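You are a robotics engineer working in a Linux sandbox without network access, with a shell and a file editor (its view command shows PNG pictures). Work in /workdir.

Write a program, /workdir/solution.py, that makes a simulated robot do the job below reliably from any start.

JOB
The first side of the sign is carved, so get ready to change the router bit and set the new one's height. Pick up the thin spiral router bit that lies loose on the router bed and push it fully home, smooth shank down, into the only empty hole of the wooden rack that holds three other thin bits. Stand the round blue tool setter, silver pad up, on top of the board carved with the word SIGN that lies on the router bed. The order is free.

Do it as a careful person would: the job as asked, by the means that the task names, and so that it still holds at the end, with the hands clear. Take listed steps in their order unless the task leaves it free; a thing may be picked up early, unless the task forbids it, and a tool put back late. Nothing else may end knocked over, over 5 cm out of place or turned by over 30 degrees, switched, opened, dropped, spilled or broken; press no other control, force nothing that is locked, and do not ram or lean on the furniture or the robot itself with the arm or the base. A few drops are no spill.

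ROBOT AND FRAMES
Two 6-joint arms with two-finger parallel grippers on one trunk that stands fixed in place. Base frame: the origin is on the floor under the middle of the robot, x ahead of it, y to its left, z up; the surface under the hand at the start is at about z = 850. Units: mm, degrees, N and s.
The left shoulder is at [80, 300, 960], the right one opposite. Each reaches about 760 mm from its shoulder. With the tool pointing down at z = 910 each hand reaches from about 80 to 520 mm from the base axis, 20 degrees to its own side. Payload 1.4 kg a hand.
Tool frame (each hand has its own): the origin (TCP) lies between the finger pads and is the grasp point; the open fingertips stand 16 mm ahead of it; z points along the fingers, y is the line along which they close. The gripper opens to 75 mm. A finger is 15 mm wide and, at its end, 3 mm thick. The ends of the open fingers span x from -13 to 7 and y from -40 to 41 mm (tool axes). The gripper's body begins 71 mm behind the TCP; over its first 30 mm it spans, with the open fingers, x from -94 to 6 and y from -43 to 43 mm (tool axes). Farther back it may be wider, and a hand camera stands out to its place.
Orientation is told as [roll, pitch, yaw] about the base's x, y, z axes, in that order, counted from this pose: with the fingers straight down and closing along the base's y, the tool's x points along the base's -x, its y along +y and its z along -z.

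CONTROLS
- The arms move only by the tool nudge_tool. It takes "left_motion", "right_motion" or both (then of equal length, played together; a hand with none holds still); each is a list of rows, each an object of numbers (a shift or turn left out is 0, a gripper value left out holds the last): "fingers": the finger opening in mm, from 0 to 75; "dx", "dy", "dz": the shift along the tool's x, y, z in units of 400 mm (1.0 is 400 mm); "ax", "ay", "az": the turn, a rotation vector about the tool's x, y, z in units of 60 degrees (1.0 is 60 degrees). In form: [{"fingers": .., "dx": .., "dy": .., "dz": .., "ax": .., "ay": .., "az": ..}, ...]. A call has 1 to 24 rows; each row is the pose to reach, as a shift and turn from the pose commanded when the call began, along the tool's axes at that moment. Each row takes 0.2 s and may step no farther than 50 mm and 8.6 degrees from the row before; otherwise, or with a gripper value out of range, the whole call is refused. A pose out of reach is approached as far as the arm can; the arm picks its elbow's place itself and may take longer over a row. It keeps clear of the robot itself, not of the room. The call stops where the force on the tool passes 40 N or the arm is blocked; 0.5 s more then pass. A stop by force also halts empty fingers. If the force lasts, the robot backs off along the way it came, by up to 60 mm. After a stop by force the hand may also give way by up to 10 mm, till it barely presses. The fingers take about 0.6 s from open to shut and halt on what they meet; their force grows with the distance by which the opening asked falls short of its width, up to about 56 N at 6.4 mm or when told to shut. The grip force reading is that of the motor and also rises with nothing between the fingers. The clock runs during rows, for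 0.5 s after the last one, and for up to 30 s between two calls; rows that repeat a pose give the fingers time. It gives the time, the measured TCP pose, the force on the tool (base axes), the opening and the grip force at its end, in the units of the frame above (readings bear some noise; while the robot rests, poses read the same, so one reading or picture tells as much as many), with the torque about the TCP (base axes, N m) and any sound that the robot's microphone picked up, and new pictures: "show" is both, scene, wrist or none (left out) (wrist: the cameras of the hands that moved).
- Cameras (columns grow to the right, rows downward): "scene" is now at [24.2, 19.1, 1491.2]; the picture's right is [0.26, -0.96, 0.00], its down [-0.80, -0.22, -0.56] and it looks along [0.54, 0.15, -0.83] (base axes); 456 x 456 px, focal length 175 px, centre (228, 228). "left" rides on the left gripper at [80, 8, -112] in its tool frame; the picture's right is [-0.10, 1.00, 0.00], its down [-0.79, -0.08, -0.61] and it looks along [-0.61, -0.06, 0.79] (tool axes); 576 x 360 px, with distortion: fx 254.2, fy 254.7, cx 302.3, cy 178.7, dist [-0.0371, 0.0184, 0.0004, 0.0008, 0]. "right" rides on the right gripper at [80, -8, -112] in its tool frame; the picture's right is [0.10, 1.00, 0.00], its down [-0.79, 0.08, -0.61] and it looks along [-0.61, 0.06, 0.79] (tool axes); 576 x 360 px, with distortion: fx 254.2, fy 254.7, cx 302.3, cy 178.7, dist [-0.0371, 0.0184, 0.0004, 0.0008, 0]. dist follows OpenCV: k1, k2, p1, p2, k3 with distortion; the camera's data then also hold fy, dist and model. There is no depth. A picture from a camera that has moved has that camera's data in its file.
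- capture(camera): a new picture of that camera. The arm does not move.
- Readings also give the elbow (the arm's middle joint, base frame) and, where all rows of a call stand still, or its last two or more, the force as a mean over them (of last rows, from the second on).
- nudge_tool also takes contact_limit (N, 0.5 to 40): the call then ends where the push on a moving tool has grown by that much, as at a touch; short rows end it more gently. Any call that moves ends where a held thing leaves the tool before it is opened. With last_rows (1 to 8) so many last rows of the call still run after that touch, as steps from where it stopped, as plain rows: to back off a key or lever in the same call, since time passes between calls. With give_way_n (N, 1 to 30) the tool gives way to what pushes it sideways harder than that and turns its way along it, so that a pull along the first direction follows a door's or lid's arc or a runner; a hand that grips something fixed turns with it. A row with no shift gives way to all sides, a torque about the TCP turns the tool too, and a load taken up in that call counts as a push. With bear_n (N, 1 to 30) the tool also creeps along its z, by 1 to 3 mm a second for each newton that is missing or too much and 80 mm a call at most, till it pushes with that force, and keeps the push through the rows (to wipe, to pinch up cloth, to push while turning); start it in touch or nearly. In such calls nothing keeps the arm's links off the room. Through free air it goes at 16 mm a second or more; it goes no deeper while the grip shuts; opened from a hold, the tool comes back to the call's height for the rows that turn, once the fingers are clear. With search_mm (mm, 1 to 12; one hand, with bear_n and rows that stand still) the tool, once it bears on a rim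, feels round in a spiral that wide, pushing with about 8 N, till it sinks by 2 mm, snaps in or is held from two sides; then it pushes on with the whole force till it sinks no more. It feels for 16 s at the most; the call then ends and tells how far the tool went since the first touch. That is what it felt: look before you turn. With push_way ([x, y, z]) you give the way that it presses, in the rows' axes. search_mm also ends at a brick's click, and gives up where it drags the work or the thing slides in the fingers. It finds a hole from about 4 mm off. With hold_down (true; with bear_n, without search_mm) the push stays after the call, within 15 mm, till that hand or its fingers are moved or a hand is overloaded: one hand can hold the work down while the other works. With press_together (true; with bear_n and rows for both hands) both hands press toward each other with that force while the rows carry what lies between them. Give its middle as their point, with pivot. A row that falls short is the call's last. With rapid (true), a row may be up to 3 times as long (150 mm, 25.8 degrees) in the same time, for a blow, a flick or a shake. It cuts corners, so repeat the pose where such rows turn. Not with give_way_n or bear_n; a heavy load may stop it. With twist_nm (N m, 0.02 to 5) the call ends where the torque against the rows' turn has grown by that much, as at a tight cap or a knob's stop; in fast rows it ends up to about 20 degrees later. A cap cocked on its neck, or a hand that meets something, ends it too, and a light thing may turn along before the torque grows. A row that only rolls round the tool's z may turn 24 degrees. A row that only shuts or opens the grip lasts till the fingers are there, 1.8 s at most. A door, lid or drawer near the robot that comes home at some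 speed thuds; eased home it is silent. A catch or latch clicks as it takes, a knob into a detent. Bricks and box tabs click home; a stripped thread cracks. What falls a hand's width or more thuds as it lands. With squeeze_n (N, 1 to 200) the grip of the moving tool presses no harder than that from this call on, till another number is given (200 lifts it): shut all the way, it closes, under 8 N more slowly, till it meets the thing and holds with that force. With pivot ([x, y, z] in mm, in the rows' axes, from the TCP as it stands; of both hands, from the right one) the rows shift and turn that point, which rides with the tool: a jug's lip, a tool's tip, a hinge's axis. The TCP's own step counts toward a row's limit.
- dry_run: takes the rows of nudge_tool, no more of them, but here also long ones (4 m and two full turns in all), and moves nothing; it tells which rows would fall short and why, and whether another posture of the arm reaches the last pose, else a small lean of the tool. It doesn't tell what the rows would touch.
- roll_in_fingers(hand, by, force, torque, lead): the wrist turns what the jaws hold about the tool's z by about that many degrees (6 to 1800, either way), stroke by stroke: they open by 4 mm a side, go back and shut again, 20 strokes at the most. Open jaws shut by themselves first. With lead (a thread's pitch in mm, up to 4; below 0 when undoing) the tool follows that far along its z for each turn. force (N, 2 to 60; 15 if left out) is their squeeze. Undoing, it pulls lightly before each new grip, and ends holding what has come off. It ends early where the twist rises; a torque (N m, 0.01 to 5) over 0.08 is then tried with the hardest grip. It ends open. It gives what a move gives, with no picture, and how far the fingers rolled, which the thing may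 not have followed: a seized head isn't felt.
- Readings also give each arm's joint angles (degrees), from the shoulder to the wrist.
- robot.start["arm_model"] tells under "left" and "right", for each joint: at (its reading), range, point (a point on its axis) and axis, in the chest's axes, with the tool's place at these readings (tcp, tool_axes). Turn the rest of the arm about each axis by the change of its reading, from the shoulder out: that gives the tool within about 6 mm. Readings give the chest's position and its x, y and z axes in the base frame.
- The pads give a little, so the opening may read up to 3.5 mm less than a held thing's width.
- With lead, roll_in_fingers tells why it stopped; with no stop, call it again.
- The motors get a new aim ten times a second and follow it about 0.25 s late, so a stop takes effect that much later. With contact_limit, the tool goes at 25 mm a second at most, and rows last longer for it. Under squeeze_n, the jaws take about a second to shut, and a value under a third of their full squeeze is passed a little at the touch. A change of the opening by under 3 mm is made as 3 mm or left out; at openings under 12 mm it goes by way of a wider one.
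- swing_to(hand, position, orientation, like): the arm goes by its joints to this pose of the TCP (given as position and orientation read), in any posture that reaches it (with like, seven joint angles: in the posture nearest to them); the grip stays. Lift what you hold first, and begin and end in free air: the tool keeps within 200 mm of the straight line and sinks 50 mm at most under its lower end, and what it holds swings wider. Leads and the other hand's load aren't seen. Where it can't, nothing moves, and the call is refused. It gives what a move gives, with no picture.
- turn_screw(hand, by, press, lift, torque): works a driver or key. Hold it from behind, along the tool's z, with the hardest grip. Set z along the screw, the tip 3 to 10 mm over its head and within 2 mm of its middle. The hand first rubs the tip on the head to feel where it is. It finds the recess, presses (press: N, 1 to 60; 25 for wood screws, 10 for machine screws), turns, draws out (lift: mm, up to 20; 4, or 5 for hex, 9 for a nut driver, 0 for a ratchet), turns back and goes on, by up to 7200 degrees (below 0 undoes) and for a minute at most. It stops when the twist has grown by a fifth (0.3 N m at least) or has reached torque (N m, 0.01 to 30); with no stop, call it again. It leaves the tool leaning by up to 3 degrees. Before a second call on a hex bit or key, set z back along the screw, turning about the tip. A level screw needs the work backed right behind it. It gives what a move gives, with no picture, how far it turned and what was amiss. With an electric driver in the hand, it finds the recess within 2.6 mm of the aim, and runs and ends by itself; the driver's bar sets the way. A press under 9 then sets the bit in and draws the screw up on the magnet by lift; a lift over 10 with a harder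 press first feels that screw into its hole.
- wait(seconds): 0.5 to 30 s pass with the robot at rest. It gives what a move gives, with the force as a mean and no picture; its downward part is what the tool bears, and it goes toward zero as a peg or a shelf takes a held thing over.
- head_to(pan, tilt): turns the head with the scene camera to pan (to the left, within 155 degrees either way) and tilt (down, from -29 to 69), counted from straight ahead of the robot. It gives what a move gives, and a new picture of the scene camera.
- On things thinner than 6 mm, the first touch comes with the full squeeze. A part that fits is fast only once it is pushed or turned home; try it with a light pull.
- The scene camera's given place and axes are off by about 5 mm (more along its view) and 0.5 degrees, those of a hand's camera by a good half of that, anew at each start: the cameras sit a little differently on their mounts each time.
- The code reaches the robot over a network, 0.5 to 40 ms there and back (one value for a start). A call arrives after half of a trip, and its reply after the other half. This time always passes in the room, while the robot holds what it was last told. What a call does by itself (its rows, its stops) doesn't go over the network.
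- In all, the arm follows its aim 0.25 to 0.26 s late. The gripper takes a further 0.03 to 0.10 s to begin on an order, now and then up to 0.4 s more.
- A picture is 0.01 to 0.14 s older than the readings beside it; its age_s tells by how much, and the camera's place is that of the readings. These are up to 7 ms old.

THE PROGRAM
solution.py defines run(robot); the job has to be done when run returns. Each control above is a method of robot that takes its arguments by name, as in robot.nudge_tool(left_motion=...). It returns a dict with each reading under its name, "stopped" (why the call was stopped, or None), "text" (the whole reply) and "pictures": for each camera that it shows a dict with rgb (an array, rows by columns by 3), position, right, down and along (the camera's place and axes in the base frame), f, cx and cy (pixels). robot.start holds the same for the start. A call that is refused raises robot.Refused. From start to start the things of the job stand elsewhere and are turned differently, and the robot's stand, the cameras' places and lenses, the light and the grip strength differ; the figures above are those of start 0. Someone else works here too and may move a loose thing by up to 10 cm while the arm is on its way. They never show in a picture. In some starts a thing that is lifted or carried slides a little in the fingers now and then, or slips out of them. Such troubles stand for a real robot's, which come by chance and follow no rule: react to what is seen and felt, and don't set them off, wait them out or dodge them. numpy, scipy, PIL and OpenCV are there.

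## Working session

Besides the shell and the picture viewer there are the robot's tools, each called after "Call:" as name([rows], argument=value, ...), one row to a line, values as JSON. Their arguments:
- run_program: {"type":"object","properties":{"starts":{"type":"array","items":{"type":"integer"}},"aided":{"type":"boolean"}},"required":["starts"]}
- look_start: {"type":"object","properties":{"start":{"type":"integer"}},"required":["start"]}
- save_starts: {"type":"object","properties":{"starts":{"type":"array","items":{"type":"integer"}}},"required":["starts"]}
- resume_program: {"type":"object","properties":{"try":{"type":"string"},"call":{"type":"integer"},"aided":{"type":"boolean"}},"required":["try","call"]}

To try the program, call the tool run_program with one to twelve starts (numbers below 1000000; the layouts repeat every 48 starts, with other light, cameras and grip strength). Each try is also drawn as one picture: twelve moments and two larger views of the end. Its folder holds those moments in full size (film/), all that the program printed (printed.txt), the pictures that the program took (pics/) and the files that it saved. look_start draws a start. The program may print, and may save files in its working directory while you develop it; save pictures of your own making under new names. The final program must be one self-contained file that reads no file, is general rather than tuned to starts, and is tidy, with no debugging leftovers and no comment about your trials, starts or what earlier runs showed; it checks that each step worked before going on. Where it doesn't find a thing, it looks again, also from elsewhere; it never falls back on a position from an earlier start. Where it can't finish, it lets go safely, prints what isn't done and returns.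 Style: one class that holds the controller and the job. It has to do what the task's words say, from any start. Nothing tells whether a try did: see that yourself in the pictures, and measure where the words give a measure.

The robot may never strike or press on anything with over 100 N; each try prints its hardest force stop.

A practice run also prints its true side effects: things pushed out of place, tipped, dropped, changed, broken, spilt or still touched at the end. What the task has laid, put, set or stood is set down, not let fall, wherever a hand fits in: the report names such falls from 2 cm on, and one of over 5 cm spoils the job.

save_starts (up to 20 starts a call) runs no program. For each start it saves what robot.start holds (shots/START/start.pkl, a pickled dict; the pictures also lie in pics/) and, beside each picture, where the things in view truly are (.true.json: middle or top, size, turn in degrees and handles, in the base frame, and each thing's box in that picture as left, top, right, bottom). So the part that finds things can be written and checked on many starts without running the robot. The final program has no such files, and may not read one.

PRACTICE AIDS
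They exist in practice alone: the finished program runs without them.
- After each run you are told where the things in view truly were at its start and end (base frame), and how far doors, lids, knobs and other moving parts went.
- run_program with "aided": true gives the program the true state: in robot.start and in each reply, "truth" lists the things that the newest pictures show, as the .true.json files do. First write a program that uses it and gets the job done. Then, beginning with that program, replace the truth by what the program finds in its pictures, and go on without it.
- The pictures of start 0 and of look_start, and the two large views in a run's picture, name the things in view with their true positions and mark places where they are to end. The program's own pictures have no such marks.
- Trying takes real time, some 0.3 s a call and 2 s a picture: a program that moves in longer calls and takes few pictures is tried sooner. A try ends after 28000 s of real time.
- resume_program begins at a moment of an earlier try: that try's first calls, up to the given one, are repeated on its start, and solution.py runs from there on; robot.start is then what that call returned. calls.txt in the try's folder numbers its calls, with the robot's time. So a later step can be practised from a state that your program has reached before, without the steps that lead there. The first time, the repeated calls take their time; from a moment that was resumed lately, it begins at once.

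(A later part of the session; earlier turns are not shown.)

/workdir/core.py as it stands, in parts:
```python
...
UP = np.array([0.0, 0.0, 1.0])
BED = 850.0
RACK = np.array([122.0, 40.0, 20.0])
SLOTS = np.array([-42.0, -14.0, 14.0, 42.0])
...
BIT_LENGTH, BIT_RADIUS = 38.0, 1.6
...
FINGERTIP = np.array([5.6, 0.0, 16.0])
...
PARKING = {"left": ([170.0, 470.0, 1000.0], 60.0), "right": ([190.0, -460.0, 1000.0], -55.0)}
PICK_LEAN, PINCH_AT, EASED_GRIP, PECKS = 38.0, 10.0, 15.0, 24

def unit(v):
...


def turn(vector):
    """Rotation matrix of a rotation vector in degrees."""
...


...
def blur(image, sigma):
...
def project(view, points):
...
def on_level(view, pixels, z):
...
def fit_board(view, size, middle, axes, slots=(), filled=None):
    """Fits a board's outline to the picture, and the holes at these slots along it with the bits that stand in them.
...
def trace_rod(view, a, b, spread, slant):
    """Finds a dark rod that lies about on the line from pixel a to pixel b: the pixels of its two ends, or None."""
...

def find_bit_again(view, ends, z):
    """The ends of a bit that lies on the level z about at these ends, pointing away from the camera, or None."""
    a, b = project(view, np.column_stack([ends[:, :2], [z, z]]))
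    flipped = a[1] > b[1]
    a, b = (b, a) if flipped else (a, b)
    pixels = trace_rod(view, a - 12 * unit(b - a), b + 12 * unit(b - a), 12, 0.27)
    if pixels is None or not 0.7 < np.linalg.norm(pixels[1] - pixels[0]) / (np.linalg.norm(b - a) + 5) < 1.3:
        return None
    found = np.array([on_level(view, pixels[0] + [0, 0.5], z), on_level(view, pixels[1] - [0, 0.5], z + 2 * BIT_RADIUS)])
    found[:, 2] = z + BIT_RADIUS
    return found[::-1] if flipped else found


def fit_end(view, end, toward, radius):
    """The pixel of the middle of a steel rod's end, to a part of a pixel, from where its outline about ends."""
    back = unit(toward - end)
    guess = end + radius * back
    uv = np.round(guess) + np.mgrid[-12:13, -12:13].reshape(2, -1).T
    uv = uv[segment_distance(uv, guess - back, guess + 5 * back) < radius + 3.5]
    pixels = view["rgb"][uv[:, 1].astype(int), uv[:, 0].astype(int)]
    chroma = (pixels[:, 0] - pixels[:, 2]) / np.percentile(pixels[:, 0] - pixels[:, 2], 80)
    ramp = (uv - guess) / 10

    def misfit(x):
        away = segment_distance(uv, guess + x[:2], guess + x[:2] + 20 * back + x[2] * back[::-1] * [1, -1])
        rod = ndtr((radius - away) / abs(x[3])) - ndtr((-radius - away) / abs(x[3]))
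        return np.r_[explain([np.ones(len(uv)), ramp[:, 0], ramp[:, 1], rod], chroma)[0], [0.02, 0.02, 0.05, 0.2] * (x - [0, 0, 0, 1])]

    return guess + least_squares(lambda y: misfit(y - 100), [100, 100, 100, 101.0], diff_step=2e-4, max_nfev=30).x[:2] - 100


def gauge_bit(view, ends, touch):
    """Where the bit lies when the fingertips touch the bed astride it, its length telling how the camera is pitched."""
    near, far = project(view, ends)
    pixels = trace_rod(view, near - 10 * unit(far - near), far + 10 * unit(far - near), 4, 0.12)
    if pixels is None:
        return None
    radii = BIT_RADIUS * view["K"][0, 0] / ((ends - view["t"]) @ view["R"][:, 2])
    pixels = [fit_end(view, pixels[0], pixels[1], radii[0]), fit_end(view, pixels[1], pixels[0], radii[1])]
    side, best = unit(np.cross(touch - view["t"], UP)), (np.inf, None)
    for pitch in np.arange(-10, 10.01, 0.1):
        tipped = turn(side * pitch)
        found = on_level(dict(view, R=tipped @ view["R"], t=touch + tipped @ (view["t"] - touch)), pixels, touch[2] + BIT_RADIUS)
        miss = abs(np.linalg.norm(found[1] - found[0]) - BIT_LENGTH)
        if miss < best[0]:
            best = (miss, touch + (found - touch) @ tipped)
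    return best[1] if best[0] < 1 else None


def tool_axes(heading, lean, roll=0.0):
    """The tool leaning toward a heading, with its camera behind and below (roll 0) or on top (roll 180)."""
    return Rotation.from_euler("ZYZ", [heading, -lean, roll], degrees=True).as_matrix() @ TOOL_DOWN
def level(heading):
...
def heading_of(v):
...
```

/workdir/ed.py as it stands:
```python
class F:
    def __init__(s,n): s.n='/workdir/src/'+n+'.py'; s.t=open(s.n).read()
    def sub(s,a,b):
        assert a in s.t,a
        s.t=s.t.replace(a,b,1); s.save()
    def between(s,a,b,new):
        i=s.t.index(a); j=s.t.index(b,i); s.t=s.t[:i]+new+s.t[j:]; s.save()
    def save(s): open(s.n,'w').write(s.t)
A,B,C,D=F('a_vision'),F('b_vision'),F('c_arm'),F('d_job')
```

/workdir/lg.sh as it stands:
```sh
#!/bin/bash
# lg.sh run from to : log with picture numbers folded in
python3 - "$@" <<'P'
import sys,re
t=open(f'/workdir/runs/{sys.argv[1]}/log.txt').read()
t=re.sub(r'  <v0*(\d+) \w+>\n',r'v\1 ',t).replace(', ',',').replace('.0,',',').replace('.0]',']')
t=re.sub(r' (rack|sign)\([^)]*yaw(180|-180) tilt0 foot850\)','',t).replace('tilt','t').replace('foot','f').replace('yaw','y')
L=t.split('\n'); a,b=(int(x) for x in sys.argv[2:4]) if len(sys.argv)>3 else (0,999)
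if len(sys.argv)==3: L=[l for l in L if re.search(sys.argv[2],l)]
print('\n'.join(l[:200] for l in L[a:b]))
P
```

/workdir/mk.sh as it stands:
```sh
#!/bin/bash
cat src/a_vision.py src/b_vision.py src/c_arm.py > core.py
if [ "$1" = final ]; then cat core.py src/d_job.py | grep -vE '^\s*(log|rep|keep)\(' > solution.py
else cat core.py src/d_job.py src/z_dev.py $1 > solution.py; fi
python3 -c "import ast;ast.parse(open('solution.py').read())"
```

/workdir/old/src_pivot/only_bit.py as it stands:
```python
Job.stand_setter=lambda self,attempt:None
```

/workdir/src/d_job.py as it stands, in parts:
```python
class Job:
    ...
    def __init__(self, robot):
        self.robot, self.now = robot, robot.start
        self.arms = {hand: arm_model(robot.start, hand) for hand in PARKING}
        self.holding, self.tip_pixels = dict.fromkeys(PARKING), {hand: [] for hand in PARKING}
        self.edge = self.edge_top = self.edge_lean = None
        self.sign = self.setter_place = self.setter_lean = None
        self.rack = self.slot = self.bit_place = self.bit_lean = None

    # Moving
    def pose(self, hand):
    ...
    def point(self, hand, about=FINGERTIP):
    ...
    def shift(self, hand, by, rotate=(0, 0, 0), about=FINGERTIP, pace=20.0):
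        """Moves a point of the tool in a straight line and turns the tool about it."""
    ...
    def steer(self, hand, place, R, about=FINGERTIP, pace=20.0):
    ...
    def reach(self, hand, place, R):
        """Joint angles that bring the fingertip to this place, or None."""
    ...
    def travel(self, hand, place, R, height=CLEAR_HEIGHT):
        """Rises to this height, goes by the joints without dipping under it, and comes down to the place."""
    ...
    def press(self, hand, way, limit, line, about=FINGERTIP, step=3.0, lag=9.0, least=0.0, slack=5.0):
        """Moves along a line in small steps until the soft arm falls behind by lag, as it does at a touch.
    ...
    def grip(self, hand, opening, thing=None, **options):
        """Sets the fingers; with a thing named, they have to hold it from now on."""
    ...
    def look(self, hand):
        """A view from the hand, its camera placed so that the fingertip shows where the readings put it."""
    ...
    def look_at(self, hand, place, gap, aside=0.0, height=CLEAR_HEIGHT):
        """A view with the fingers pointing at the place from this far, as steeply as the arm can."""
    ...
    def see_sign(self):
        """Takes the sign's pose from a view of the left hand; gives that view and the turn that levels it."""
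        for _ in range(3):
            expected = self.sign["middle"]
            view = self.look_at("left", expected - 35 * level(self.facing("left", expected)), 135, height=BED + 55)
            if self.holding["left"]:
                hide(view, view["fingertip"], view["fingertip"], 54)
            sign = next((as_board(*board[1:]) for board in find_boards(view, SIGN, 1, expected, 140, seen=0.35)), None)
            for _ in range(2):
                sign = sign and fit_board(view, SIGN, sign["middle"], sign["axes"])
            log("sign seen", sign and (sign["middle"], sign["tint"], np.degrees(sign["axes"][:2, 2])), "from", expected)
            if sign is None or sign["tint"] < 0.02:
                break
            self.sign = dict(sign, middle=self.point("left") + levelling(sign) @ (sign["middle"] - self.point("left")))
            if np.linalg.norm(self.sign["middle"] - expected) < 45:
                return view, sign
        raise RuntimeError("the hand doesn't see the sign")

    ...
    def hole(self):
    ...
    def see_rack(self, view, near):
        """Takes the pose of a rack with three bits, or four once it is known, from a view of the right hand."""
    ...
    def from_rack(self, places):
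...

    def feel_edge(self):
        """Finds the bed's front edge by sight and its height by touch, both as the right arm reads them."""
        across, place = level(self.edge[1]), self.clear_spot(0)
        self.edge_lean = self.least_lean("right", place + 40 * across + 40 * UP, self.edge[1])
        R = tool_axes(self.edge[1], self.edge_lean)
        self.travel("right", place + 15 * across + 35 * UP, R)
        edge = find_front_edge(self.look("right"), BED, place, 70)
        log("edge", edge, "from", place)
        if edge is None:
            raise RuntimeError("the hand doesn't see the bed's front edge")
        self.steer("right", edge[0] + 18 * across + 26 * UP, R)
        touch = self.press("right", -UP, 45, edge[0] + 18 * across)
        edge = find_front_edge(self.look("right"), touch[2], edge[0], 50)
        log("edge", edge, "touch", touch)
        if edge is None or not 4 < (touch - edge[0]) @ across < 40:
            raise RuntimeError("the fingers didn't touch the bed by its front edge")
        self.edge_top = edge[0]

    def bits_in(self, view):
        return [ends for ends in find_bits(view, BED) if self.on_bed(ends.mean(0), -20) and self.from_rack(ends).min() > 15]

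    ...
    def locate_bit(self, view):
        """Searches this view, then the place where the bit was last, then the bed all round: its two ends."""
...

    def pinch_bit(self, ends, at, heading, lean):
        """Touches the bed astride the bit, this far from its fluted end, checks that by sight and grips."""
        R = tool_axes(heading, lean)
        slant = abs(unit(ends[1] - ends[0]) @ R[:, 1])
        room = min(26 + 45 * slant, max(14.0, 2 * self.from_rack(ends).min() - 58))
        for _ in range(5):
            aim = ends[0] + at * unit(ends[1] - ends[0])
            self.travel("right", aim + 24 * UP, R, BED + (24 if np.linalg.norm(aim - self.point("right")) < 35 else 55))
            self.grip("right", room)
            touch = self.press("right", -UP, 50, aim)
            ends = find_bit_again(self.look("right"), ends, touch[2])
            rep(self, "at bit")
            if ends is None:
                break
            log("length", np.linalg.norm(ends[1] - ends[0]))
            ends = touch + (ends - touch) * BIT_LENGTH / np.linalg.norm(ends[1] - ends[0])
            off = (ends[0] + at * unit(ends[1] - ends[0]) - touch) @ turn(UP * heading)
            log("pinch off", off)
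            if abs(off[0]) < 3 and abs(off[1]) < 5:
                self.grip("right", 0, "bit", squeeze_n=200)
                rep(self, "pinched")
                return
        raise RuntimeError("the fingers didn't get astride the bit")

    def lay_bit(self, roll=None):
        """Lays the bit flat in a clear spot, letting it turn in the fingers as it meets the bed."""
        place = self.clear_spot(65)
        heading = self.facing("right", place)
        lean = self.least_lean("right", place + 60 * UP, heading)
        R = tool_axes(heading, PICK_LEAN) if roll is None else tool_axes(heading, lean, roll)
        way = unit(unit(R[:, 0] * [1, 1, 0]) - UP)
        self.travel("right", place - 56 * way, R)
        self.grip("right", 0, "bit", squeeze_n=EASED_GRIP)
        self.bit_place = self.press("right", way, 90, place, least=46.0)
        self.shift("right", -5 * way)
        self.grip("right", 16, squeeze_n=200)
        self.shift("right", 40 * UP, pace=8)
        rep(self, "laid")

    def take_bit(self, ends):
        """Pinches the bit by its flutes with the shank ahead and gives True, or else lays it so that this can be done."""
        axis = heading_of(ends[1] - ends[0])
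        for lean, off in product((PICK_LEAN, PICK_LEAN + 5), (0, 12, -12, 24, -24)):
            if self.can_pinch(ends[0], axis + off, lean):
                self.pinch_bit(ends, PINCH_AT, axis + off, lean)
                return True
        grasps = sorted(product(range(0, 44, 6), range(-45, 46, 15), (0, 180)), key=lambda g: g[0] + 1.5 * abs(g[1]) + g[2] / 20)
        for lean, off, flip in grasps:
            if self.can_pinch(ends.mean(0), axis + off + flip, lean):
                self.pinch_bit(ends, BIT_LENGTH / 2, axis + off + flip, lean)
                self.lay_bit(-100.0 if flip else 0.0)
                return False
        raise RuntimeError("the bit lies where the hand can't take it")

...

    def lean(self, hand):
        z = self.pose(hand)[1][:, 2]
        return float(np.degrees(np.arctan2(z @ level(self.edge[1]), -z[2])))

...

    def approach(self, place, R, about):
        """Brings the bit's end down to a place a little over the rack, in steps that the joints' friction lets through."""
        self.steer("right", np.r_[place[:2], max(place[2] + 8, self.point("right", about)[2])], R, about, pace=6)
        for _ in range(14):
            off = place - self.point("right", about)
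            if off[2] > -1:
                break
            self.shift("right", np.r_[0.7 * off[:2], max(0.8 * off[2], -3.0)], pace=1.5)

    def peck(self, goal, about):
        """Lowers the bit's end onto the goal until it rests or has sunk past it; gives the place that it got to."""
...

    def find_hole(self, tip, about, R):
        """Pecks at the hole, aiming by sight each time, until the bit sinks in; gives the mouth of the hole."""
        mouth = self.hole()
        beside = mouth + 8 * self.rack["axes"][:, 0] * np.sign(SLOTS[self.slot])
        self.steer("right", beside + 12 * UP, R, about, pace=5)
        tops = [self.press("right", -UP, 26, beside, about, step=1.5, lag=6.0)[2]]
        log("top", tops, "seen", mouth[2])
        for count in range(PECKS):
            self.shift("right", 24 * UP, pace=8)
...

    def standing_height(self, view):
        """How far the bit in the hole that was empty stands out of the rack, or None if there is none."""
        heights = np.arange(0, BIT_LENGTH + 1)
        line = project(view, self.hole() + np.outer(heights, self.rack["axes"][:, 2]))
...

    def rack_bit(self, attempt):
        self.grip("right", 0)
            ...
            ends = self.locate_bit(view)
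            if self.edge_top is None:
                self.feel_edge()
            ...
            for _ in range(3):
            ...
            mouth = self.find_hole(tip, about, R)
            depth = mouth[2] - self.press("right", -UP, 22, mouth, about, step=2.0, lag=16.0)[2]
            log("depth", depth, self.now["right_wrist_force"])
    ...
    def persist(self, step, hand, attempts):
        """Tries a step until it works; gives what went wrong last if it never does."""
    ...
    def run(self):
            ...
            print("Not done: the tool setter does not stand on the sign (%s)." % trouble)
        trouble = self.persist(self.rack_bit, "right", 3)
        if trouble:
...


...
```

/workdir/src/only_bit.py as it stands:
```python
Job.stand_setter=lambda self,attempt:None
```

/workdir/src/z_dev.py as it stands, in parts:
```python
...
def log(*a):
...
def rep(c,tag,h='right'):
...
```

```bash
cd /workdir && cat > up.py <<'P'
from ed import *
A.sub('PICK_LEAN, PINCH_AT, EASED_GRIP, PECKS = 38.0, 10.0, 15.0, 24','PICK_LEAN, PINCH_AT, EASED_GRIP, PECKS = 38.0, 9.0, 15.0, 40')
D.sub('''        self.edge = self.edge_top = self.edge_lean = None
        self.sign = self.setter_place = self.setter_lean = None
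        self.rack = self.slot = self.bit_place = self.bit_lean = None
''','''        self.edge = self.sign = self.setter_place = self.setter_lean = None
        self.rack = self.slot = self.bit_place = None
''')
D.between('    def feel_edge(self):','    def bits_in(','')
D.sub('''                self.grip("right", 0, "bit", squeeze_n=200)
                rep(self, "pinched")
                return
''','''                self.grip("right", 0, "bit", squeeze_n=200)
                rep(self, "pinched")
                return ends
''')
D.sub('''    def take_bit(self, ends):
        """Pinches the bit by its flutes with the shank ahead and gives True, or else lays it so that this can be done."""''','''    def gauge_and_lift(self, ends):
        """Looks past the fingers at the bit that they have centred, and lifts it; gives its ends in the tool's axes."""
        in_tool = lambda ends: (ends - self.pose("right")[0]) @ self.pose("right")[1] * [1, 0, 1]
        self.grip("right", 15)
        p, R = self.pose("right")
        view = self.look("right")
        ends = gauge_bit(view, p + in_tool(ends) @ R.T, self.point("right"))
        if ends is None:
            raise RuntimeError("the bit is not seen between the fingers")
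        log("gauged", (ends - self.point("right")) @ R, project(view, ends) - view["fingertip"])
        ends = in_tool(ends)
        self.grip("right", 0, "bit", squeeze_n=200)
        rep(self, "again")
        self.shift("right", 30 * UP, -2 * R[:, 1], pace=4)
        self.look("right")
        rep(self, "lifted")
        return ends

    def take_bit(self, ends):
        """Lifts the bit by its flutes and gives its ends in the tool's axes, or else only lays it so that this can be done."""''')
D.sub('''                self.pinch_bit(ends, PINCH_AT, axis + off, lean)
                return True
''','''                return self.gauge_and_lift(self.pinch_bit(ends, PINCH_AT, axis + off, lean))
''')
D.sub('''                self.lay_bit(-100.0 if flip else 0.0)
                return False''','''                self.lay_bit(-100.0 if flip else 0.0)
                return None''')
D.between('    def lean(self, hand):','    def approach(','''    def racking_axes(self, held):
        """The tool's axes that stand the held bit on its shank, with the hand off the rack and far from its joints' ends."""
        arm, lean = self.arms["right"], np.degrees(np.arctan2(held[0, 0] - held[1, 0], held[1, 2] - held[0, 2]))
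        outward, best = self.rack["axes"][:, 0] * np.sign(SLOTS[self.slot]), (-np.inf, None)
        for heading in range(-120, 121, 3):
            R = tool_axes(heading, lean, 180)
            joints = self.reach("right", self.hole() + 30 * UP, R)
            if joints is not None and self.from_rack([self.hole() - 130 * level(heading)])[0] > 60:
                score = min(12, (joints - arm["low"]).min(), (arm["high"] - joints).min()) - 5 * level(heading) @ outward
                best = max(best, (score, heading, R), key=lambda choice: choice[0])
        if best[1] is None:
            raise RuntimeError("the hole is out of the right hand's reach")
        log("racking", best[:2], lean)
        return best[2]

    def refit_rack(self, view):
        filled = [i != self.slot for i in range(len(SLOTS))]
        rack = fit_board(view, RACK, self.rack["middle"], self.rack["axes"], SLOTS, filled)
        log("refit", rack and [rack[k] for k in ("middle", "stems", "holes", "tint")], rack and np.degrees(rack["axes"][:2, 2]))
        if rack is None or rack["tint"] > -0.02 or rack["stems"][filled].min() < 0.2:
            raise RuntimeError("the rack is not seen under the bit")
        self.rack = rack

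    def bring_bit_over_hole(self, held):
        """Carries the bit over the hole and squares it to the rack; gives the tool's axes for that."""
        for _ in range(3):
            expected, R = self.hole(), self.racking_axes(held)
            self.travel("right", expected + 70 * UP - 25 * unit(R[:, 2] * [1, 1, 0]), R, BED + 115)
            rep(self, "over rack")
            if not self.see_rack(self.look("right"), self.rack["middle"]):
                raise RuntimeError("the rack is not seen under the bit")
            if np.linalg.norm(self.hole() - expected) < 40:
                break
        for height in (26, 16):
            self.steer("right", self.hole() + height * UP, R, held[1], pace=8)
            self.refit_rack(self.look("right"))
            axes = self.pose("right")[1]
            tilt = np.degrees(np.cross(axes @ unit(held[0] - held[1]), self.rack["axes"][:, 2]))
            R = turn(np.clip(tilt, -10, 10)) @ axes
            log("tilt", tilt)
            rep(self, "square")
        return R

''')
D.between('    def find_hole(','    def standing_height(','''    def off_hole(self, about):
        """By sight: how far from the hole the bit's end rests on the rack."""
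        view = self.look("right")
        self.refit_rack(view)
        sight, up = self.point("right", about) - view["t"], self.rack["axes"][:, 2]
        return view["t"] + sight * ((self.hole() - view["t"]) @ up) / (sight @ up) - self.hole()

    def find_hole(self, about, R):
        """Pecks where the hole most likely is, by sight and by where it was missed, until the bit sinks in."""
        beside = self.hole() + 8 * self.rack["axes"][:, 0] * np.sign(SLOTS[self.slot])
        self.steer("right", beside + 12 * UP, R, about, pace=5)
        here = self.press("right", -UP, 30, beside, about, step=1.5, lag=6.0)
        log("top", here, "seen", self.hole())
        rep(self, "top")
        grid = np.stack([*np.meshgrid(*[np.arange(-4, 4.01, 0.1)] * 2), np.zeros((81, 81))], -1)
        chance = np.exp(-0.5 * ((grid[..., :2] / [1.3, 0.7]) ** 2).sum(-1))
        grid, tops = grid @ turn(UP * heading_of(R[:, 2])).T, []
        for count in range(PECKS):
            off = self.off_hole(about)
            chance *= 1 - 0.9 * np.exp(-(np.linalg.norm(grid - off, axis=-1) / 0.5) ** 4)
            tops.append(here[2])
            aim = grid.reshape(-1, 3)[np.argmax(blur(chance, 5.0))]
            log("peck", count, "off", off, "aim", aim, "z", here[2])
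            mouth = np.r_[(here - off + aim)[:2], np.median(tops[-5:])]
            self.shift("right", 22 * UP, pace=8)
            self.approach(mouth + 4 * UP, R, about)
            here = self.peck(mouth, about)
            log("   landed", here - mouth)
            rep(self, "  ")
            if here[2] < mouth[2] - 3:
                return np.r_[here[:2], mouth[2]]
        raise RuntimeError("the bit didn't find the hole")

''')
D.between('            if self.edge_top is None:','            depth = mouth[2]','''            for _ in range(3):
                held = self.take_bit(ends)
                if held is not None:
                    break
                self.grip("right", 0)
                ends = self.locate_bit(self.look_at("right", self.bit_place, 90))
            else:
                raise RuntimeError("the bit can't be laid the right way round")
            about = held[1]
            mouth = self.find_hole(about, self.bring_bit_over_hole(held))
''')
D.sub('self.persist(self.rack_bit, "right", 3)','self.persist(self.rack_bit, "right", 1)')
P
python3 up.py && ./mk.sh src/only_bit.py && grep -n "depth = mouth" -A 12 src/d_job.py
```

```text
569:            depth = mouth[2] - self.press("right", -UP, 22, mouth, about, step=2.0, lag=16.0)[2]
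570-            log("depth", depth, self.now["right_wrist_force"])
571-            rep(self, "home")
572-            self.shift("right", 12 * UP, pace=4)
573-            self.grip("right", 20)
574-            rep(self, "released")
575-            self.shift("right", 45 * UP, pace=8)
576-            view = self.locate_rack(attempt)
577-        height = self.standing_height(view)
578-        log("height", height)
579-        rep(self, "end")
580-        if height is None or abs(height - BIT_OUT) > 4:
581-            raise RuntimeError("the bit is not seen fully home in the rack")
```

Call:
run_program(starts=[3,0], aided=true)

```text
start 3: the program ran to its end; ended at 67 s after 59 calls; force stops 0; side effects: none; picture: runs/025_start3/film.png
truly, at the start (base frame, mm): spiral router bit middle [419.0, -180.0, 852.0], turned 90.0 degrees; front bit rack hole top [430.0, -278.0, 854.0], turned 180.0 degrees; tool setter middle [409.0, 127.0, 858.0], turned 33.0 degrees; carved sign middle [485.0, 397.0, 856.0], turned 77.0 degrees; engraving router bit middle [430.0, -306.0, 873.0], turned 180.0 degrees; bit rack middle [430.0, -320.0, 860.0], turned 180.0 degrees; ball-nose router bit middle [430.0, -334.0, 873.0], turned 180.0 degrees; tool setter pad middle [409.0, 127.0, 868.0], slid to -0.0 (shut 0.0, open 3.0); forward jog key middle [570.0, -453.0, 903.0], slid to -0.0 (shut 0.0, open 3.0); collet spanner middle [623.0, -348.0, 852.0], turned 0.0 degrees; locating pin middle [560.0, -125.0, 876.0], turned -90.0 degrees; hold-down clamp middle [611.0, 171.0, 860.0], turned 91.0 degrees; locating pin middle [590.0, -125.0, 876.0], turned -90.0 degrees; down jog key middle [566.0, -508.0, 903.0], slid to -0.0 (shut 0.0, open 3.0); right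 jog key middle [595.0, -480.0, 903.0], slid to -0.0 (shut 0.0, open 3.0); back jog key middle [620.0, -453.0, 903.0], slid to -0.0 (shut 0.0, open 3.0)
truly, at the end (base frame, mm): front bit rack hole top [430.0, -278.0, 854.0], turned 180.0 degrees; tool setter middle [409.0, 127.0, 858.0], turned 33.0 degrees; carved sign middle [485.0, 397.0, 856.0], turned 77.0 degrees; fine router bit middle [430.0, -362.0, 873.0], turned 180.0 degrees; ball-nose router bit middle [430.0, -334.0, 873.0], turned 180.0 degrees; bit rack middle [430.0, -320.0, 860.0], turned 180.0 degrees; engraving router bit middle [430.0, -306.0, 873.0], turned 180.0 degrees; down jog key middle [566.0, -508.0, 903.0], slid to -0.0 (shut 0.0, open 3.0); forward jog key middle [570.0, -453.0, 903.0], slid to -0.0 (shut 0.0, open 3.0); program dial middle [585.0, -565.0, 909.0], turned to 180.0 degrees (shut 0.0, open 180.0); right jog key middle [595.0, -480.0, 903.0], slid to -0.0 (shut 0.0, open 3.0); left jog key middle [595.0, -426.0, 903.0], slid to -0.0 (shut 0.0, open 3.0); tool setter pad middle [409.0, 127.0, 868.0], slid to -0.0 (shut 0.0, open 3.0); back jog key middle [620.0, -453.0, 903.0], slid to -0.0 (shut 0.0, open 3.0); power switch middle [585.0, -655.0, 909.0], turned to 0.0 degrees (shut 0.0, open 90.0); up jog key middle [622.0, -508.0, 903.0], slid to -0.0 (shut 0.0, open 3.0)
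truly, parts that move: tool setter pad slides from 0 (shut) to 3 (open) mm: -0 at the start, -0 to -0 on the way, -0 at the end; forward jog key slides from 0 (shut) to 3 (open) mm: -0 at the start, -0 to -0 on the way, -0 at the end; down jog key slides from 0 (shut) to 3 (open) mm: -0 at the start, -0 to -0 on the way, -0 at the end; right jog key slides from 0 (shut) to 3 (open) mm: -0 at the start, -0 to -0 on the way, -0 at the end; back jog key slides from 0 (shut) to 3 (open) mm: -0 at the start, -0 to -0 on the way, -0 at the end; program dial turns from 0 (shut) to 180 (open) degrees: 180 at the start, 180 to 180 on the way, 180 at the end; up jog key slides from 0 (shut) to 3 (open) mm: -0 at the start, -0 to -0 on the way, -0 at the end; power switch turns from 0 (shut) to 90 (open) degrees: 0 at the start, 0 to 0 on the way, 0 at the end
Not done: the spiral bit is not home in the rack (the bit is not seen between the fingers).

start 0: the program ran to its end; ended at 171 s after 155 calls; force stops 0; side effects: none; picture: runs/025_start0/film.png
truly, at the start (base frame, mm): front bit rack hole top [530.0, -228.0, 854.0], turned 180.0 degrees; tool setter middle [623.0, 185.0, 858.0], turned 68.0 degrees; carved sign middle [537.0, 498.0, 856.0], turned -120.0 degrees; ball-nose router bit middle [530.0, -284.0, 873.0], turned 180.0 degrees; bit rack middle [530.0, -270.0, 860.0], turned 180.0 degrees; engraving router bit middle [530.0, -256.0, 873.0], turned 180.0 degrees; down jog key middle [666.0, -458.0, 903.0], slid to -0.0 (shut 0.0, open 3.0); hold-down clamp middle [711.0, 221.0, 860.0], turned 91.0 degrees; collet spanner middle [723.0, -298.0, 852.0], turned 0.0 degrees; locating pin middle [660.0, -75.0, 876.0], turned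 -90.0 degrees; program dial middle [685.0, -515.0, 909.0], turned to 180.0 degrees (shut 0.0, open 180.0); locating pin middle [690.0, -75.0, 876.0], turned -90.0 degrees; pin block middle [705.0, -75.0, 860.0], turned -90.0 degrees; locating pin middle [720.0, -75.0, 876.0], turned -90.0 degrees; marker pen middle [794.0, -178.0, 859.0], turned -84.0 degrees; locating pin middle [750.0, -75.0, 876.0], turned -90.0 degrees
truly, at the end (base frame, mm): front bit rack hole top [531.0, -230.0, 854.0], turned 180.0 degrees; tool setter middle [623.0, 185.0, 858.0], turned 68.0 degrees; carved sign middle [537.0, 498.0, 856.0], turned -120.0 degrees; fine router bit middle [530.0, -314.0, 873.0], turned 180.0 degrees; ball-nose router bit middle [531.0, -286.0, 873.0], turned 180.0 degrees; bit rack middle [531.0, -272.0, 860.0], turned 180.0 degrees
truly, parts that move: down jog key slides from 0 (shut) to 3 (open) mm: -0 at the start, -0 to -0 on the way, -0 at the end; program dial turns from 0 (shut) to 180 (open) degrees: 180 at the start, 180 to 180 on the way, 180 at the end; power switch turns from 0 (shut) to 90 (open) degrees: 0 at the start, 0 to 0 on the way, 0 at the end; forward jog key slides from 0 (shut) to 3 (open) mm: -0 at the start, -0 to -0 on the way, -0 at the end; left jog key slides from 0 (shut) to 3 (open) mm: -0 at the start, -0 to -0 on the way, -0 at the end; right jog key slides from 0 (shut) to 3 (open) mm: -0 at the start, -0 to -0 on the way, -0 at the end; back jog key slides from 0 (shut) to 3 (open) mm: -0 at the start, -0 to -0 on the way, -0 at the end; home key slides from 0 (shut) to 3 (open) mm: -0 at the start, -0 to -0 on the way, -0 at the end
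```

```bash
cd /workdir && ./lg.sh 025_start3 0 99 | tail -12; echo; ./lg.sh 025_start0 0 200 | tail -n +10 | cut -c1-175
```

```text
v3 close look [[398.2,-183.7,851.6,436.2,-183.6,851.6]]
flutes 1.173
v4  [40s] at bit ft [408.3,-183.7,843.4] [-0.5,-39.2,0.4] w 25.9  bit(419,-180,852 y90 t90 f850)
length 28.949
pinch off [3.92,-0.76,2.1]
v5  [57s] at bit ft [413.4,-184.2,843.4] [0.4,-39.3,-0.3] w 25.9  bit(419,-180,852 y90 t90 f850)
length 29.297
pinch off [-2.56,1.07,2.08]
 [58s] pinched ft [418,-186.7,843.1] [-0.1,-40.6,-0.5] w 1.4  bit(424,-183,852 y90 t89 f849)
v6 TROUBLE the bit is not seen between the fingers
 [60s] trouble ft [418.3,-182.2,843.3] [1.4,-40.6,-1] w 15.4  bit(424,-183,851 y91 t90 f849)


pinch off [1.71,1.5,1.78]
 [47s] pinched ft [513.4,-135.2,849.6] [0,-40.3,-2.3] w 1.3  bit(523,-137,852 y88 t90 f849)
v6 gauged [[2.64,1.75,-4.66],[-25.15,-0.33,21.34]] [[3.8,0.4],[-4.98,15.58]]
 [50s] again ft [513.9,-136,850.3] [-0.1,-40.4,-2.3] w 1.3  bit(523,-137,851 y88 t90 f849)
v7  [53s] lifted ft [509.7,-135.6,858.4] [0.1,-40.2,-2.1] w 1.3  bit(519,-137,859 y88 t90 f857)
racking [16.547,-66] 46.914
 [60s] over rack ft [518.6,-205.9,945.8] [-0.2,46.8,114] w 1.3  bit(515,-207,928 y-177 t175 f909)
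v8 rack [[533.7,-267.6,884.1],[0.57,0.69,0.69,-0.17],[0.82,0.84,0.78,0.86],-0.039]
v9 refit [[533.6,-269.2,884],[0.54,0.64,0.63,0],[0.82,0.8,0.71,0],-0.037] [-1.68,1.59]
t [-1.46,-2.22,0.02]
 [62s] square ft [533.3,-223.1,938.3] [0.8,46.8,115.2] w 1.3  bit(529,-223,920 y-176 t175 f901)
v10 refit [[533.1,-268.1,884.3],[0.59,0.61,0.62,-0],[0.83,0.83,0.75,-0],-0.038] [-1.83,0.89]
t [0.91,-1.01,0.04]
 [64s] square ft [533.5,-228,926.4] [0,48.9,114.6] w 1.3  bit(530,-228,908 y-176 t177 f889)
top [533.5,-218,873.9] seen [533,-226.2,883.7]
 [86s] top ft [532.4,-218.9,906.9] [-3.4,49.1,111.8] w 1.3  bit(530,-221,889 y-176 t177 f870)
v11 refit [[532.3,-265.2,883.4],[0.58,0.68,0.65,1.54],[0.84,0.81,0.72,-0],-0.039] [-1.72,1.87]
peck 0 off [0.63,7.28,-0.22] aim [0,-0,0] z 873.921
   landed [0.2,0,0.88]
 [102s]    ft [532.3,-226.3,907.8] [-2.8,48.7,112.8] w 1.3  bit(529,-227,890 y-175 t176 f871)
v12 refit [[532.4,-266.9,882.8],[0.59,0.72,0.61,-0],[0.87,0.83,0.7,-0],-0.038] [-1.86,2.24]
peck 1 off [0.09,1.28,-0.05] aim [0.04,-0.09,0] z 874.801
   landed [-0.11,-0.72,-0.52]
 [119s]    ft [531.6,-228.6,906.8] [-4.3,48.7,111.3] w 1.3  bit(529,-229,889 y-175 t176 f870)
v13 refit [[532.1,-266.9,885],[0.59,0.7,0.61,-0],[0.83,0.85,0.72,-0],-0.038] [-1.11,0.24]
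peck 2 off [-0.26,0.27,-0.01] aim [0.26,-0.54,0] z 873.841
   landed [0.48,0.18,-5.29]
 [141s]    ft [532.6,-229.8,901.5] [-4.8,47.8,111] w 1.3  bit(530,-230,884 y-175 t175 f865)
depth 17.34 [0,1.2,5.9]
 [156s] home ft [532.6,-228.9,889.4] [-7.7,50.5,109.4] w 1.3  bit(531,-230,873 y-174 t176 f854) rack(531,-272,860 y179 t0 f850)
 [159s] released ft [529.5,-229.5,886.6] [-5.7,49.6,110.9] w 20.5  bit(531,-230,873 y-174 t180 f854)
rack places [[532.1,-266.9,885]]
v14 rack [[527.8,-275.7,873.3],[0.55,0.68,0.73,0.69],[0.91,0.89,0.92,0.92],-0.051]
height 24.0
 [166s] end ft [524,-268.1,970.4] [0.4,-15.1,3.9] w 20.5  bit(532,-230,873 y-158 t180 f854)
```

```bash
cd /workdir && python3 sv.py 025_start0 2 1.1 - 8 11 && cp v/a.png v/b.png && python3 sv.py 025_start0 6 4 280,115,330,185 025_start3:6 6 7 9 12 13 && python3 -c "
import cv2,numpy as np
a=cv2.imread('v/a.png');b=cv2.imread('v/b.png');W=max(a.shape[1],b.shape[1])
cv2.imwrite('v/a.png',np.vstack([np.pad(x,((0,0),(0,W-x.shape[1]),(0,0))) for x in (b,a)]))"
```

```text
(no output)
```

View /workdir/v/a.png

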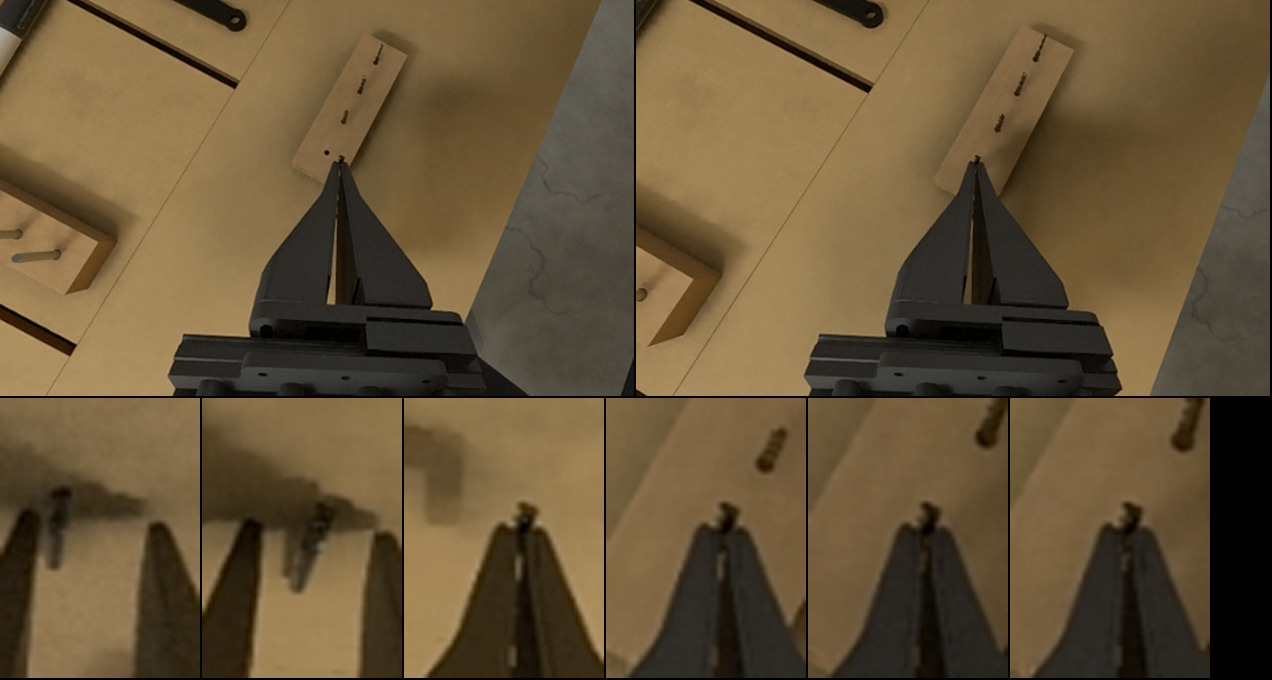

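```bash
cd /workdir && cat > up.py <<'P'
from ed import *
A.sub('38.0, 9.0, 15.0, 40','38.0, 9.0, 15.0, 40')
B.between('def find_bit_again(','def fit_end(','')
B.t=B.t[:B.t.index('def gauge_bit(')]+'''def gauge_bit(view, ends, touch):
    """The ends of the bit that lies about here, with the fingertips on the bed astride it, or None.

    The camera looks along the bit at a low angle, so the bit's length tells how the camera is truly pitched."""
    ends = np.column_stack([ends[:, :2], [touch[2]] * 2])
    a, b = project(view, ends)
    pixels = trace_rod(view, a - 12 * unit(b - a), b + 12 * unit(b - a), 12, 0.27)
    if pixels is None or not 0.65 < np.linalg.norm(pixels[1] - pixels[0]) / (np.linalg.norm(b - a) + 5) < 1.35:
        return None
    radii = BIT_RADIUS * view["K"][0, 0] / ((ends - view["t"]) @ view["R"][:, 2])
    pixels = [fit_end(view, pixels[0], pixels[1], radii[0]), fit_end(view, pixels[1], pixels[0], radii[1])]
    side, best = unit(np.cross(touch - view["t"], UP)), (np.inf, None)
    for pitch in np.arange(-10, 10.01, 0.1):
        tipped = turn(side * pitch)
        found = on_level(dict(view, R=tipped @ view["R"], t=touch + tipped @ (view["t"] - touch)), pixels, touch[2] + BIT_RADIUS)
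        miss = np.hypot((np.linalg.norm(found[1] - found[0]) - BIT_LENGTH) / 2, pitch / 5)
        if miss < best[0]:
            best = (miss, touch + (found - touch) @ tipped)
    return best[1] if best[0] < 3 else None
'''
B.save()
D.between('    def pinch_bit(','    def lay_bit(','''    def pinch_bit(self, ends, at, heading, lean):
        """Grips the bit this far from its fluted end, touching the bed astride it; gives its ends in the tool's axes."""
        R = tool_axes(heading, lean)
        slant = abs(unit(ends[1] - ends[0]) @ R[:, 1])
        room = min(26 + 45 * slant, max(14.0, 2 * self.from_rack(ends).min() - 58))
        for _ in range(6):
            aim = ends[0] + at * unit(ends[1] - ends[0])
            self.travel("right", aim + 24 * UP, R, BED + (24 if np.linalg.norm(aim - self.point("right")) < 35 else 55))
            self.grip("right", room)
            touch = self.press("right", -UP, 50, aim)
            ends = gauge_bit(self.look("right"), ends, touch)
            rep(self, "at bit")
            if ends is None:
                break
            off = (ends[0] + at * unit(ends[1] - ends[0]) - touch) @ turn(UP * heading)
            log("pinch off", off, "length", np.linalg.norm(ends[1] - ends[0]))
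            if abs(off[0]) < 2.5 and abs(off[1]) < 5:
                lying = (ends - touch) @ self.pose("right")[1]
                self.grip("right", 0, "bit", squeeze_n=200)
                log("lying", lying)
                rep(self, "pinched")
                self.shift("right", 40 * UP, -2 * R[:, 1], pace=4)
                self.look("right")
                return FINGERTIP + lying * [1, 0, 1] / np.linalg.norm(unit(lying[1] - lying[0]) * [1, 0, 1])
        raise RuntimeError("the fingers didn't get astride the bit")

''')
D.between('    def gauge_and_lift(','    def take_bit(','')
D.sub('return self.gauge_and_lift(self.pinch_bit(ends, PINCH_AT, axis + off, lean))','return self.pinch_bit(ends, PINCH_AT, axis + off, lean)')
D.sub('for height in (26, 16):','for height in (32, 24):')
D.sub('expected + 70 * UP - 25','expected + 80 * UP - 25')
D.sub('''        self.steer("right", beside + 12 * UP, R, about, pace=5)
        here = self.press("right", -UP, 30, beside,''','''        self.steer("right", beside + 20 * UP, R, about, pace=5)
        here = self.press("right", -UP, 42, beside,''')
D.sub('self.persist(self.rack_bit, "right", 1)','self.persist(self.rack_bit, "right", 3)')
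P
python3 up.py && ./mk.sh src/only_bit.py && python3 tab.py | awk '{print $1, $0}' | sed -E 's/^([0-9]+) .*rack (\[[^]]*\]).* bit .*/\1 \2/' | awk '{k=$2$3; a[k]=a[k]" "$1} END{for(k in a) print k, a[k]}' | sort
```

```text
[430,-270,  7 25
[430,-320,  3
[430,-370,  22 39
[480,-270,  14 29 32 42 44
[480,-320,  2 4 6 9 10 11 12 15 16 19 24 26 27 30 33 36 47
[480,-370,  1 23 28
[530,-270,  0 8 13 21 40 41 45
[530,-320,  20 38 46
[530,-370,  18 31 35 37
[580,-320,  5 17 43
[630,-270,  34
{'downjog  {'down
```

Call:
run_program(starts=[3,34,5,22], aided=true)

```text
start 3: the program ran to its end; ended at 235 s after 234 calls; force stops 1, the hardest at 40 N; side effects: none; picture: runs/026_start3/film.png
truly, at the start (base frame, mm): spiral router bit middle [419.0, -180.0, 852.0], turned 90.0 degrees; front bit rack hole top [430.0, -278.0, 854.0], turned 180.0 degrees; tool setter middle [409.0, 127.0, 858.0], turned 33.0 degrees; carved sign middle [485.0, 397.0, 856.0], turned 77.0 degrees; engraving router bit middle [430.0, -306.0, 873.0], turned 180.0 degrees; bit rack middle [430.0, -320.0, 860.0], turned 180.0 degrees; ball-nose router bit middle [430.0, -334.0, 873.0], turned 180.0 degrees; tool setter pad middle [409.0, 127.0, 868.0], slid to -0.0 (shut 0.0, open 3.0); forward jog key middle [570.0, -453.0, 903.0], slid to -0.0 (shut 0.0, open 3.0); collet spanner middle [623.0, -348.0, 852.0], turned 0.0 degrees; locating pin middle [560.0, -125.0, 876.0], turned -90.0 degrees; hold-down clamp middle [611.0, 171.0, 860.0], turned 91.0 degrees; locating pin middle [590.0, -125.0, 876.0], turned -90.0 degrees; down jog key middle [566.0, -508.0, 903.0], slid to -0.0 (shut 0.0, open 3.0); right jog key middle [595.0, -480.0, 903.0], slid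 to -0.0 (shut 0.0, open 3.0); back jog key middle [620.0, -453.0, 903.0], slid to -0.0 (shut 0.0, open 3.0)
truly, at the end (base frame, mm): front bit rack hole top [430.0, -278.0, 854.0], turned 180.0 degrees; tool setter middle [409.0, 127.0, 858.0], turned 33.0 degrees; carved sign middle [485.0, 397.0, 856.0], turned 77.0 degrees; fine router bit middle [430.0, -362.0, 873.0], turned 180.0 degrees; ball-nose router bit middle [430.0, -334.0, 873.0], turned 180.0 degrees; bit rack middle [430.0, -320.0, 860.0], turned 180.0 degrees; engraving router bit middle [430.0, -306.0, 873.0], turned 180.0 degrees; down jog key middle [566.0, -508.0, 903.0], slid to -0.0 (shut 0.0, open 3.0); forward jog key middle [570.0, -453.0, 903.0], slid to -0.0 (shut 0.0, open 3.0); program dial middle [585.0, -565.0, 909.0], turned to 180.0 degrees (shut 0.0, open 180.0); right jog key middle [595.0, -480.0, 903.0], slid to -0.0 (shut 0.0, open 3.0); left jog key middle [595.0, -426.0, 903.0], slid to -0.0 (shut 0.0, open 3.0); tool setter pad middle [409.0, 127.0, 868.0], slid to -0.0 (shut 0.0, open 3.0); back jog key middle [620.0, -453.0, 903.0], slid to -0.0 (shut 0.0, open 3.0); power switch middle [585.0, -655.0, 909.0], turned to 0.0 degrees (shut 0.0, open 90.0); up jog key middle [622.0, -508.0, 903.0], slid to -0.0 (shut 0.0, open 3.0)
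truly, parts that move: tool setter pad slides from 0 (shut) to 3 (open) mm: -0 at the start, -0 to -0 on the way, -0 at the end; forward jog key slides from 0 (shut) to 3 (open) mm: -0 at the start, -0 to -0 on the way, -0 at the end; down jog key slides from 0 (shut) to 3 (open) mm: -0 at the start, -0 to -0 on the way, -0 at the end; right jog key slides from 0 (shut) to 3 (open) mm: -0 at the start, -0 to -0 on the way, -0 at the end; back jog key slides from 0 (shut) to 3 (open) mm: -0 at the start, -0 to -0 on the way, -0 at the end; program dial turns from 0 (shut) to 180 (open) degrees: 180 at the start, 180 to 180 on the way, 180 at the end; up jog key slides from 0 (shut) to 3 (open) mm: -0 at the start, -0 to -0 on the way, -0 at the end; power switch turns from 0 (shut) to 90 (open) degrees: 0 at the start, 0 to 0 on the way, 0 at the end
Not done: the spiral bit is not home in the rack (the right arm stopped: stopped in row 1 (right hand): the force on the tool passed its limit at 40 N (the readings are from after the stop); the commanded pose is now the measured one).

start 34: the program ran to its end; ended at 226 s after 208 calls; force stops 0; side effects: none; picture: runs/026_start34/film.png
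truly, at the start (base frame, mm): spiral router bit middle [619.0, -130.0, 852.0], turned 90.0 degrees; front bit rack hole top [630.0, -228.0, 854.0], turned 180.0 degrees; tool setter middle [512.0, 120.0, 858.0], turned 145.0 degrees; carved sign middle [589.0, 368.0, 856.0], turned 57.0 degrees; tool setter pad middle [512.0, 120.0, 868.0], slid to -0.0 (shut 0.0, open 3.0); bit rack middle [630.0, -270.0, 860.0], turned 180.0 degrees; hold-down clamp middle [811.0, 221.0, 860.0], turned 91.0 degrees; collet spanner middle [823.0, -298.0, 852.0], turned 0.0 degrees; program dial middle [785.0, -515.0, 909.0], turned to 180.0 degrees (shut 0.0, open 180.0)
truly, at the end (base frame, mm): spiral router bit middle [621.0, -225.0, 889.0], turned -168.0 degrees; front bit rack hole top [630.0, -228.0, 854.0], turned 180.0 degrees; tool setter middle [512.0, 120.0, 858.0], turned 145.0 degrees; carved sign middle [589.0, 368.0, 856.0], turned 57.0 degrees
truly, parts that move: tool setter pad slides from 0 (shut) to 3 (open) mm: -0 at the start, -0 to -0 on the way, -0 at the end; program dial turns from 0 (shut) to 180 (open) degrees: 180 at the start, 180 to 180 on the way, 180 at the end; power switch turns from 0 (shut) to 90 (open) degrees: 0 at the start, 0 to 0 on the way, 0 at the end; emergency stop button slides from 0 (shut) to 8 (open) mm: 0 at the start, 0 to 0 on the way, 0 at the end; forward jog key slides from 0 (shut) to 3 (open) mm: -0 at the start, -0 to -0 on the way, -0 at the end; left jog key slides from 0 (shut) to 3 (open) mm: -0 at the start, -0 to -0 on the way, -0 at the end; down jog key slides from 0 (shut) to 3 (open) mm: -0 at the start, -0 to -0 on the way, -0 at the end; right jog key slides from 0 (shut) to 3 (open) mm: -0 at the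 start, -0 to -0 on the way, -0 at the end
Not done: the spiral bit is not home in the rack (the bit is not seen fully home in the rack).

start 5: the program ran to its end; ended at 125 s after 116 calls; force stops 0; side effects: none; picture: runs/026_start5/film.png
truly, at the start (base frame, mm): front bit rack hole top [580.0, -278.0, 854.0], turned 180.0 degrees; tool setter middle [585.0, 99.0, 858.0], turned 4.0 degrees; carved sign middle [622.0, 383.0, 856.0], turned 147.0 degrees; bit rack middle [580.0, -320.0, 860.0], turned 180.0 degrees; tool setter pad middle [585.0, 99.0, 868.0], slid to -0.0 (shut 0.0, open 3.0); collet spanner middle [773.0, -348.0, 852.0], turned 0.0 degrees; hold-down clamp middle [761.0, 171.0, 860.0], turned 91.0 degrees; pin block middle [755.0, -125.0, 860.0], turned -90.0 degrees; program dial middle [735.0, -565.0, 909.0], turned to 180.0 degrees (shut 0.0, open 180.0)
truly, at the end (base frame, mm): front bit rack hole top [580.0, -278.0, 854.0], turned 180.0 degrees; tool setter middle [585.0, 99.0, 858.0], turned 4.0 degrees; carved sign middle [622.0, 383.0, 856.0], turned 147.0 degrees; fine router bit middle [580.0, -362.0, 873.0], turned 180.0 degrees; ball-nose router bit middle [580.0, -334.0, 873.0], turned 180.0 degrees; bit rack middle [580.0, -320.0, 860.0], turned 180.0 degrees
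truly, parts that move: tool setter pad slides from 0 (shut) to 3 (open) mm: -0 at the start, -0 to -0 on the way, -0 at the end; program dial turns from 0 (shut) to 180 (open) degrees: 180 at the start, 180 to 180 on the way, 180 at the end; home key slides from 0 (shut) to 3 (open) mm: -0 at the start, -0 to -0 on the way, -0 at the end; pause key slides from 0 (shut) to 3 (open) mm: -0 at the start, -0 to -0 on the way, -0 at the end; power switch turns from 0 (shut) to 90 (open) degrees: 0 at the start, 0 to 0 on the way, 0 at the end; start key slides from 0 (shut) to 3 (open) mm: -0 at the start, -0 to -0 on the way, -0 at the end; emergency stop button slides from 0 (shut) to 8 (open) mm: 0 at the start, 0 to 0 on the way, 0 at the end; forward jog key slides from 0 (shut) to 3 (open) mm: -0 at the start, -0 to -0 on the way, -0 at the end
Not done: the spiral bit is not home in the rack (a place is out of the right hand's reach).

start 22: the program ran to its end; ended at 157 s after 146 calls; force stops 0; side effects: none; picture: runs/026_start22/film.png
truly, at the start (base frame, mm): spiral router bit middle [419.0, -230.0, 852.0], turned 90.0 degrees; front bit rack hole top [430.0, -328.0, 854.0], turned 180.0 degrees; tool setter middle [297.0, 151.0, 858.0], turned 78.0 degrees; carved sign middle [453.0, 326.0, 856.0], turned -101.0 degrees; bit rack middle [430.0, -370.0, 860.0], turned 180.0 degrees; ball-nose router bit middle [430.0, -384.0, 873.0], turned 180.0 degrees; fine router bit middle [430.0, -412.0, 873.0], turned 180.0 degrees; tool setter pad middle [297.0, 151.0, 868.0], slid to -0.0 (shut 0.0, open 3.0); pin block middle [605.0, -175.0, 860.0], turned -90.0 degrees; collet spanner middle [623.0, -398.0, 852.0], turned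 0.0 degrees; left jog key middle [595.0, -476.0, 903.0], slid to -0.0 (shut 0.0, open 3.0); forward jog key middle [570.0, -503.0, 903.0], slid to -0.0 (shut 0.0, open 3.0); wing nut middle [609.0, 121.0, 876.0], turned -90.0 degrees; hold-down clamp middle [611.0, 121.0, 860.0], turned 91.0 degrees; clamp bolt middle [609.0, 121.0, 863.0], turned -90.0 degrees; back jog key middle [620.0, -503.0, 903.0], slid to -0.0 (shut 0.0, open 3.0)
truly, at the end (base frame, mm): front bit rack hole top [430.0, -328.0, 854.0], turned 180.0 degrees; tool setter middle [297.0, 151.0, 858.0], turned 78.0 degrees; carved sign middle [453.0, 326.0, 856.0], turned -101.0 degrees; fine router bit middle [430.0, -412.0, 873.0], turned 180.0 degrees; ball-nose router bit middle [430.0, -384.0, 873.0], turned 180.0 degrees; engraving router bit middle [430.0, -356.0, 873.0], turned 180.0 degrees; bit rack middle [430.0, -370.0, 860.0], turned 180.0 degrees; tool setter pad middle [297.0, 151.0, 868.0], slid to -0.0 (shut 0.0, open 3.0); forward jog key middle [570.0, -503.0, 903.0], slid to -0.0 (shut 0.0, open 3.0); down jog key middle [566.0, -558.0, 903.0], slid to -0.0 (shut 0.0, open 3.0); left jog key middle [595.0, -476.0, 903.0], slid to -0.0 (shut 0.0, open 3.0); right jog key middle [595.0, -530.0, 903.0], slid to -0.0 (shut 0.0, open 3.0); program dial middle [585.0, -615.0, 909.0], turned to 180.0 degrees (shut 0.0, open 180.0); back jog key middle [620.0, -503.0, 903.0], slid to -0.0 (shut 0.0, open 3.0)
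truly, parts that move: tool setter pad slides from 0 (shut) to 3 (open) mm: -0 at the start, -0 to -0 on the way, -0 at the end; left jog key slides from 0 (shut) to 3 (open) mm: -0 at the start, -0 to -0 on the way, -0 at the end; forward jog key slides from 0 (shut) to 3 (open) mm: -0 at the start, -0 to -0 on the way, -0 at the end; back jog key slides from 0 (shut) to 3 (open) mm: -0 at the start, -0 to -0 on the way, -0 at the end; right jog key slides from 0 (shut) to 3 (open) mm: -0 at the start, -0 to -0 on the way, -0 at the end; down jog key slides from 0 (shut) to 3 (open) mm: -0 at the start, -0 to -0 on the way, -0 at the end; home key slides from 0 (shut) to 3 (open) mm: -0 at the start, -0 to -0 on the way, -0 at the end; up jog key slides from 0 (shut) to 3 (open) mm: -0 at the start, -0 to -0 on the way, -0 at the end
Not done: the spiral bit is not home in the rack (a place is out of the right hand's reach).
```

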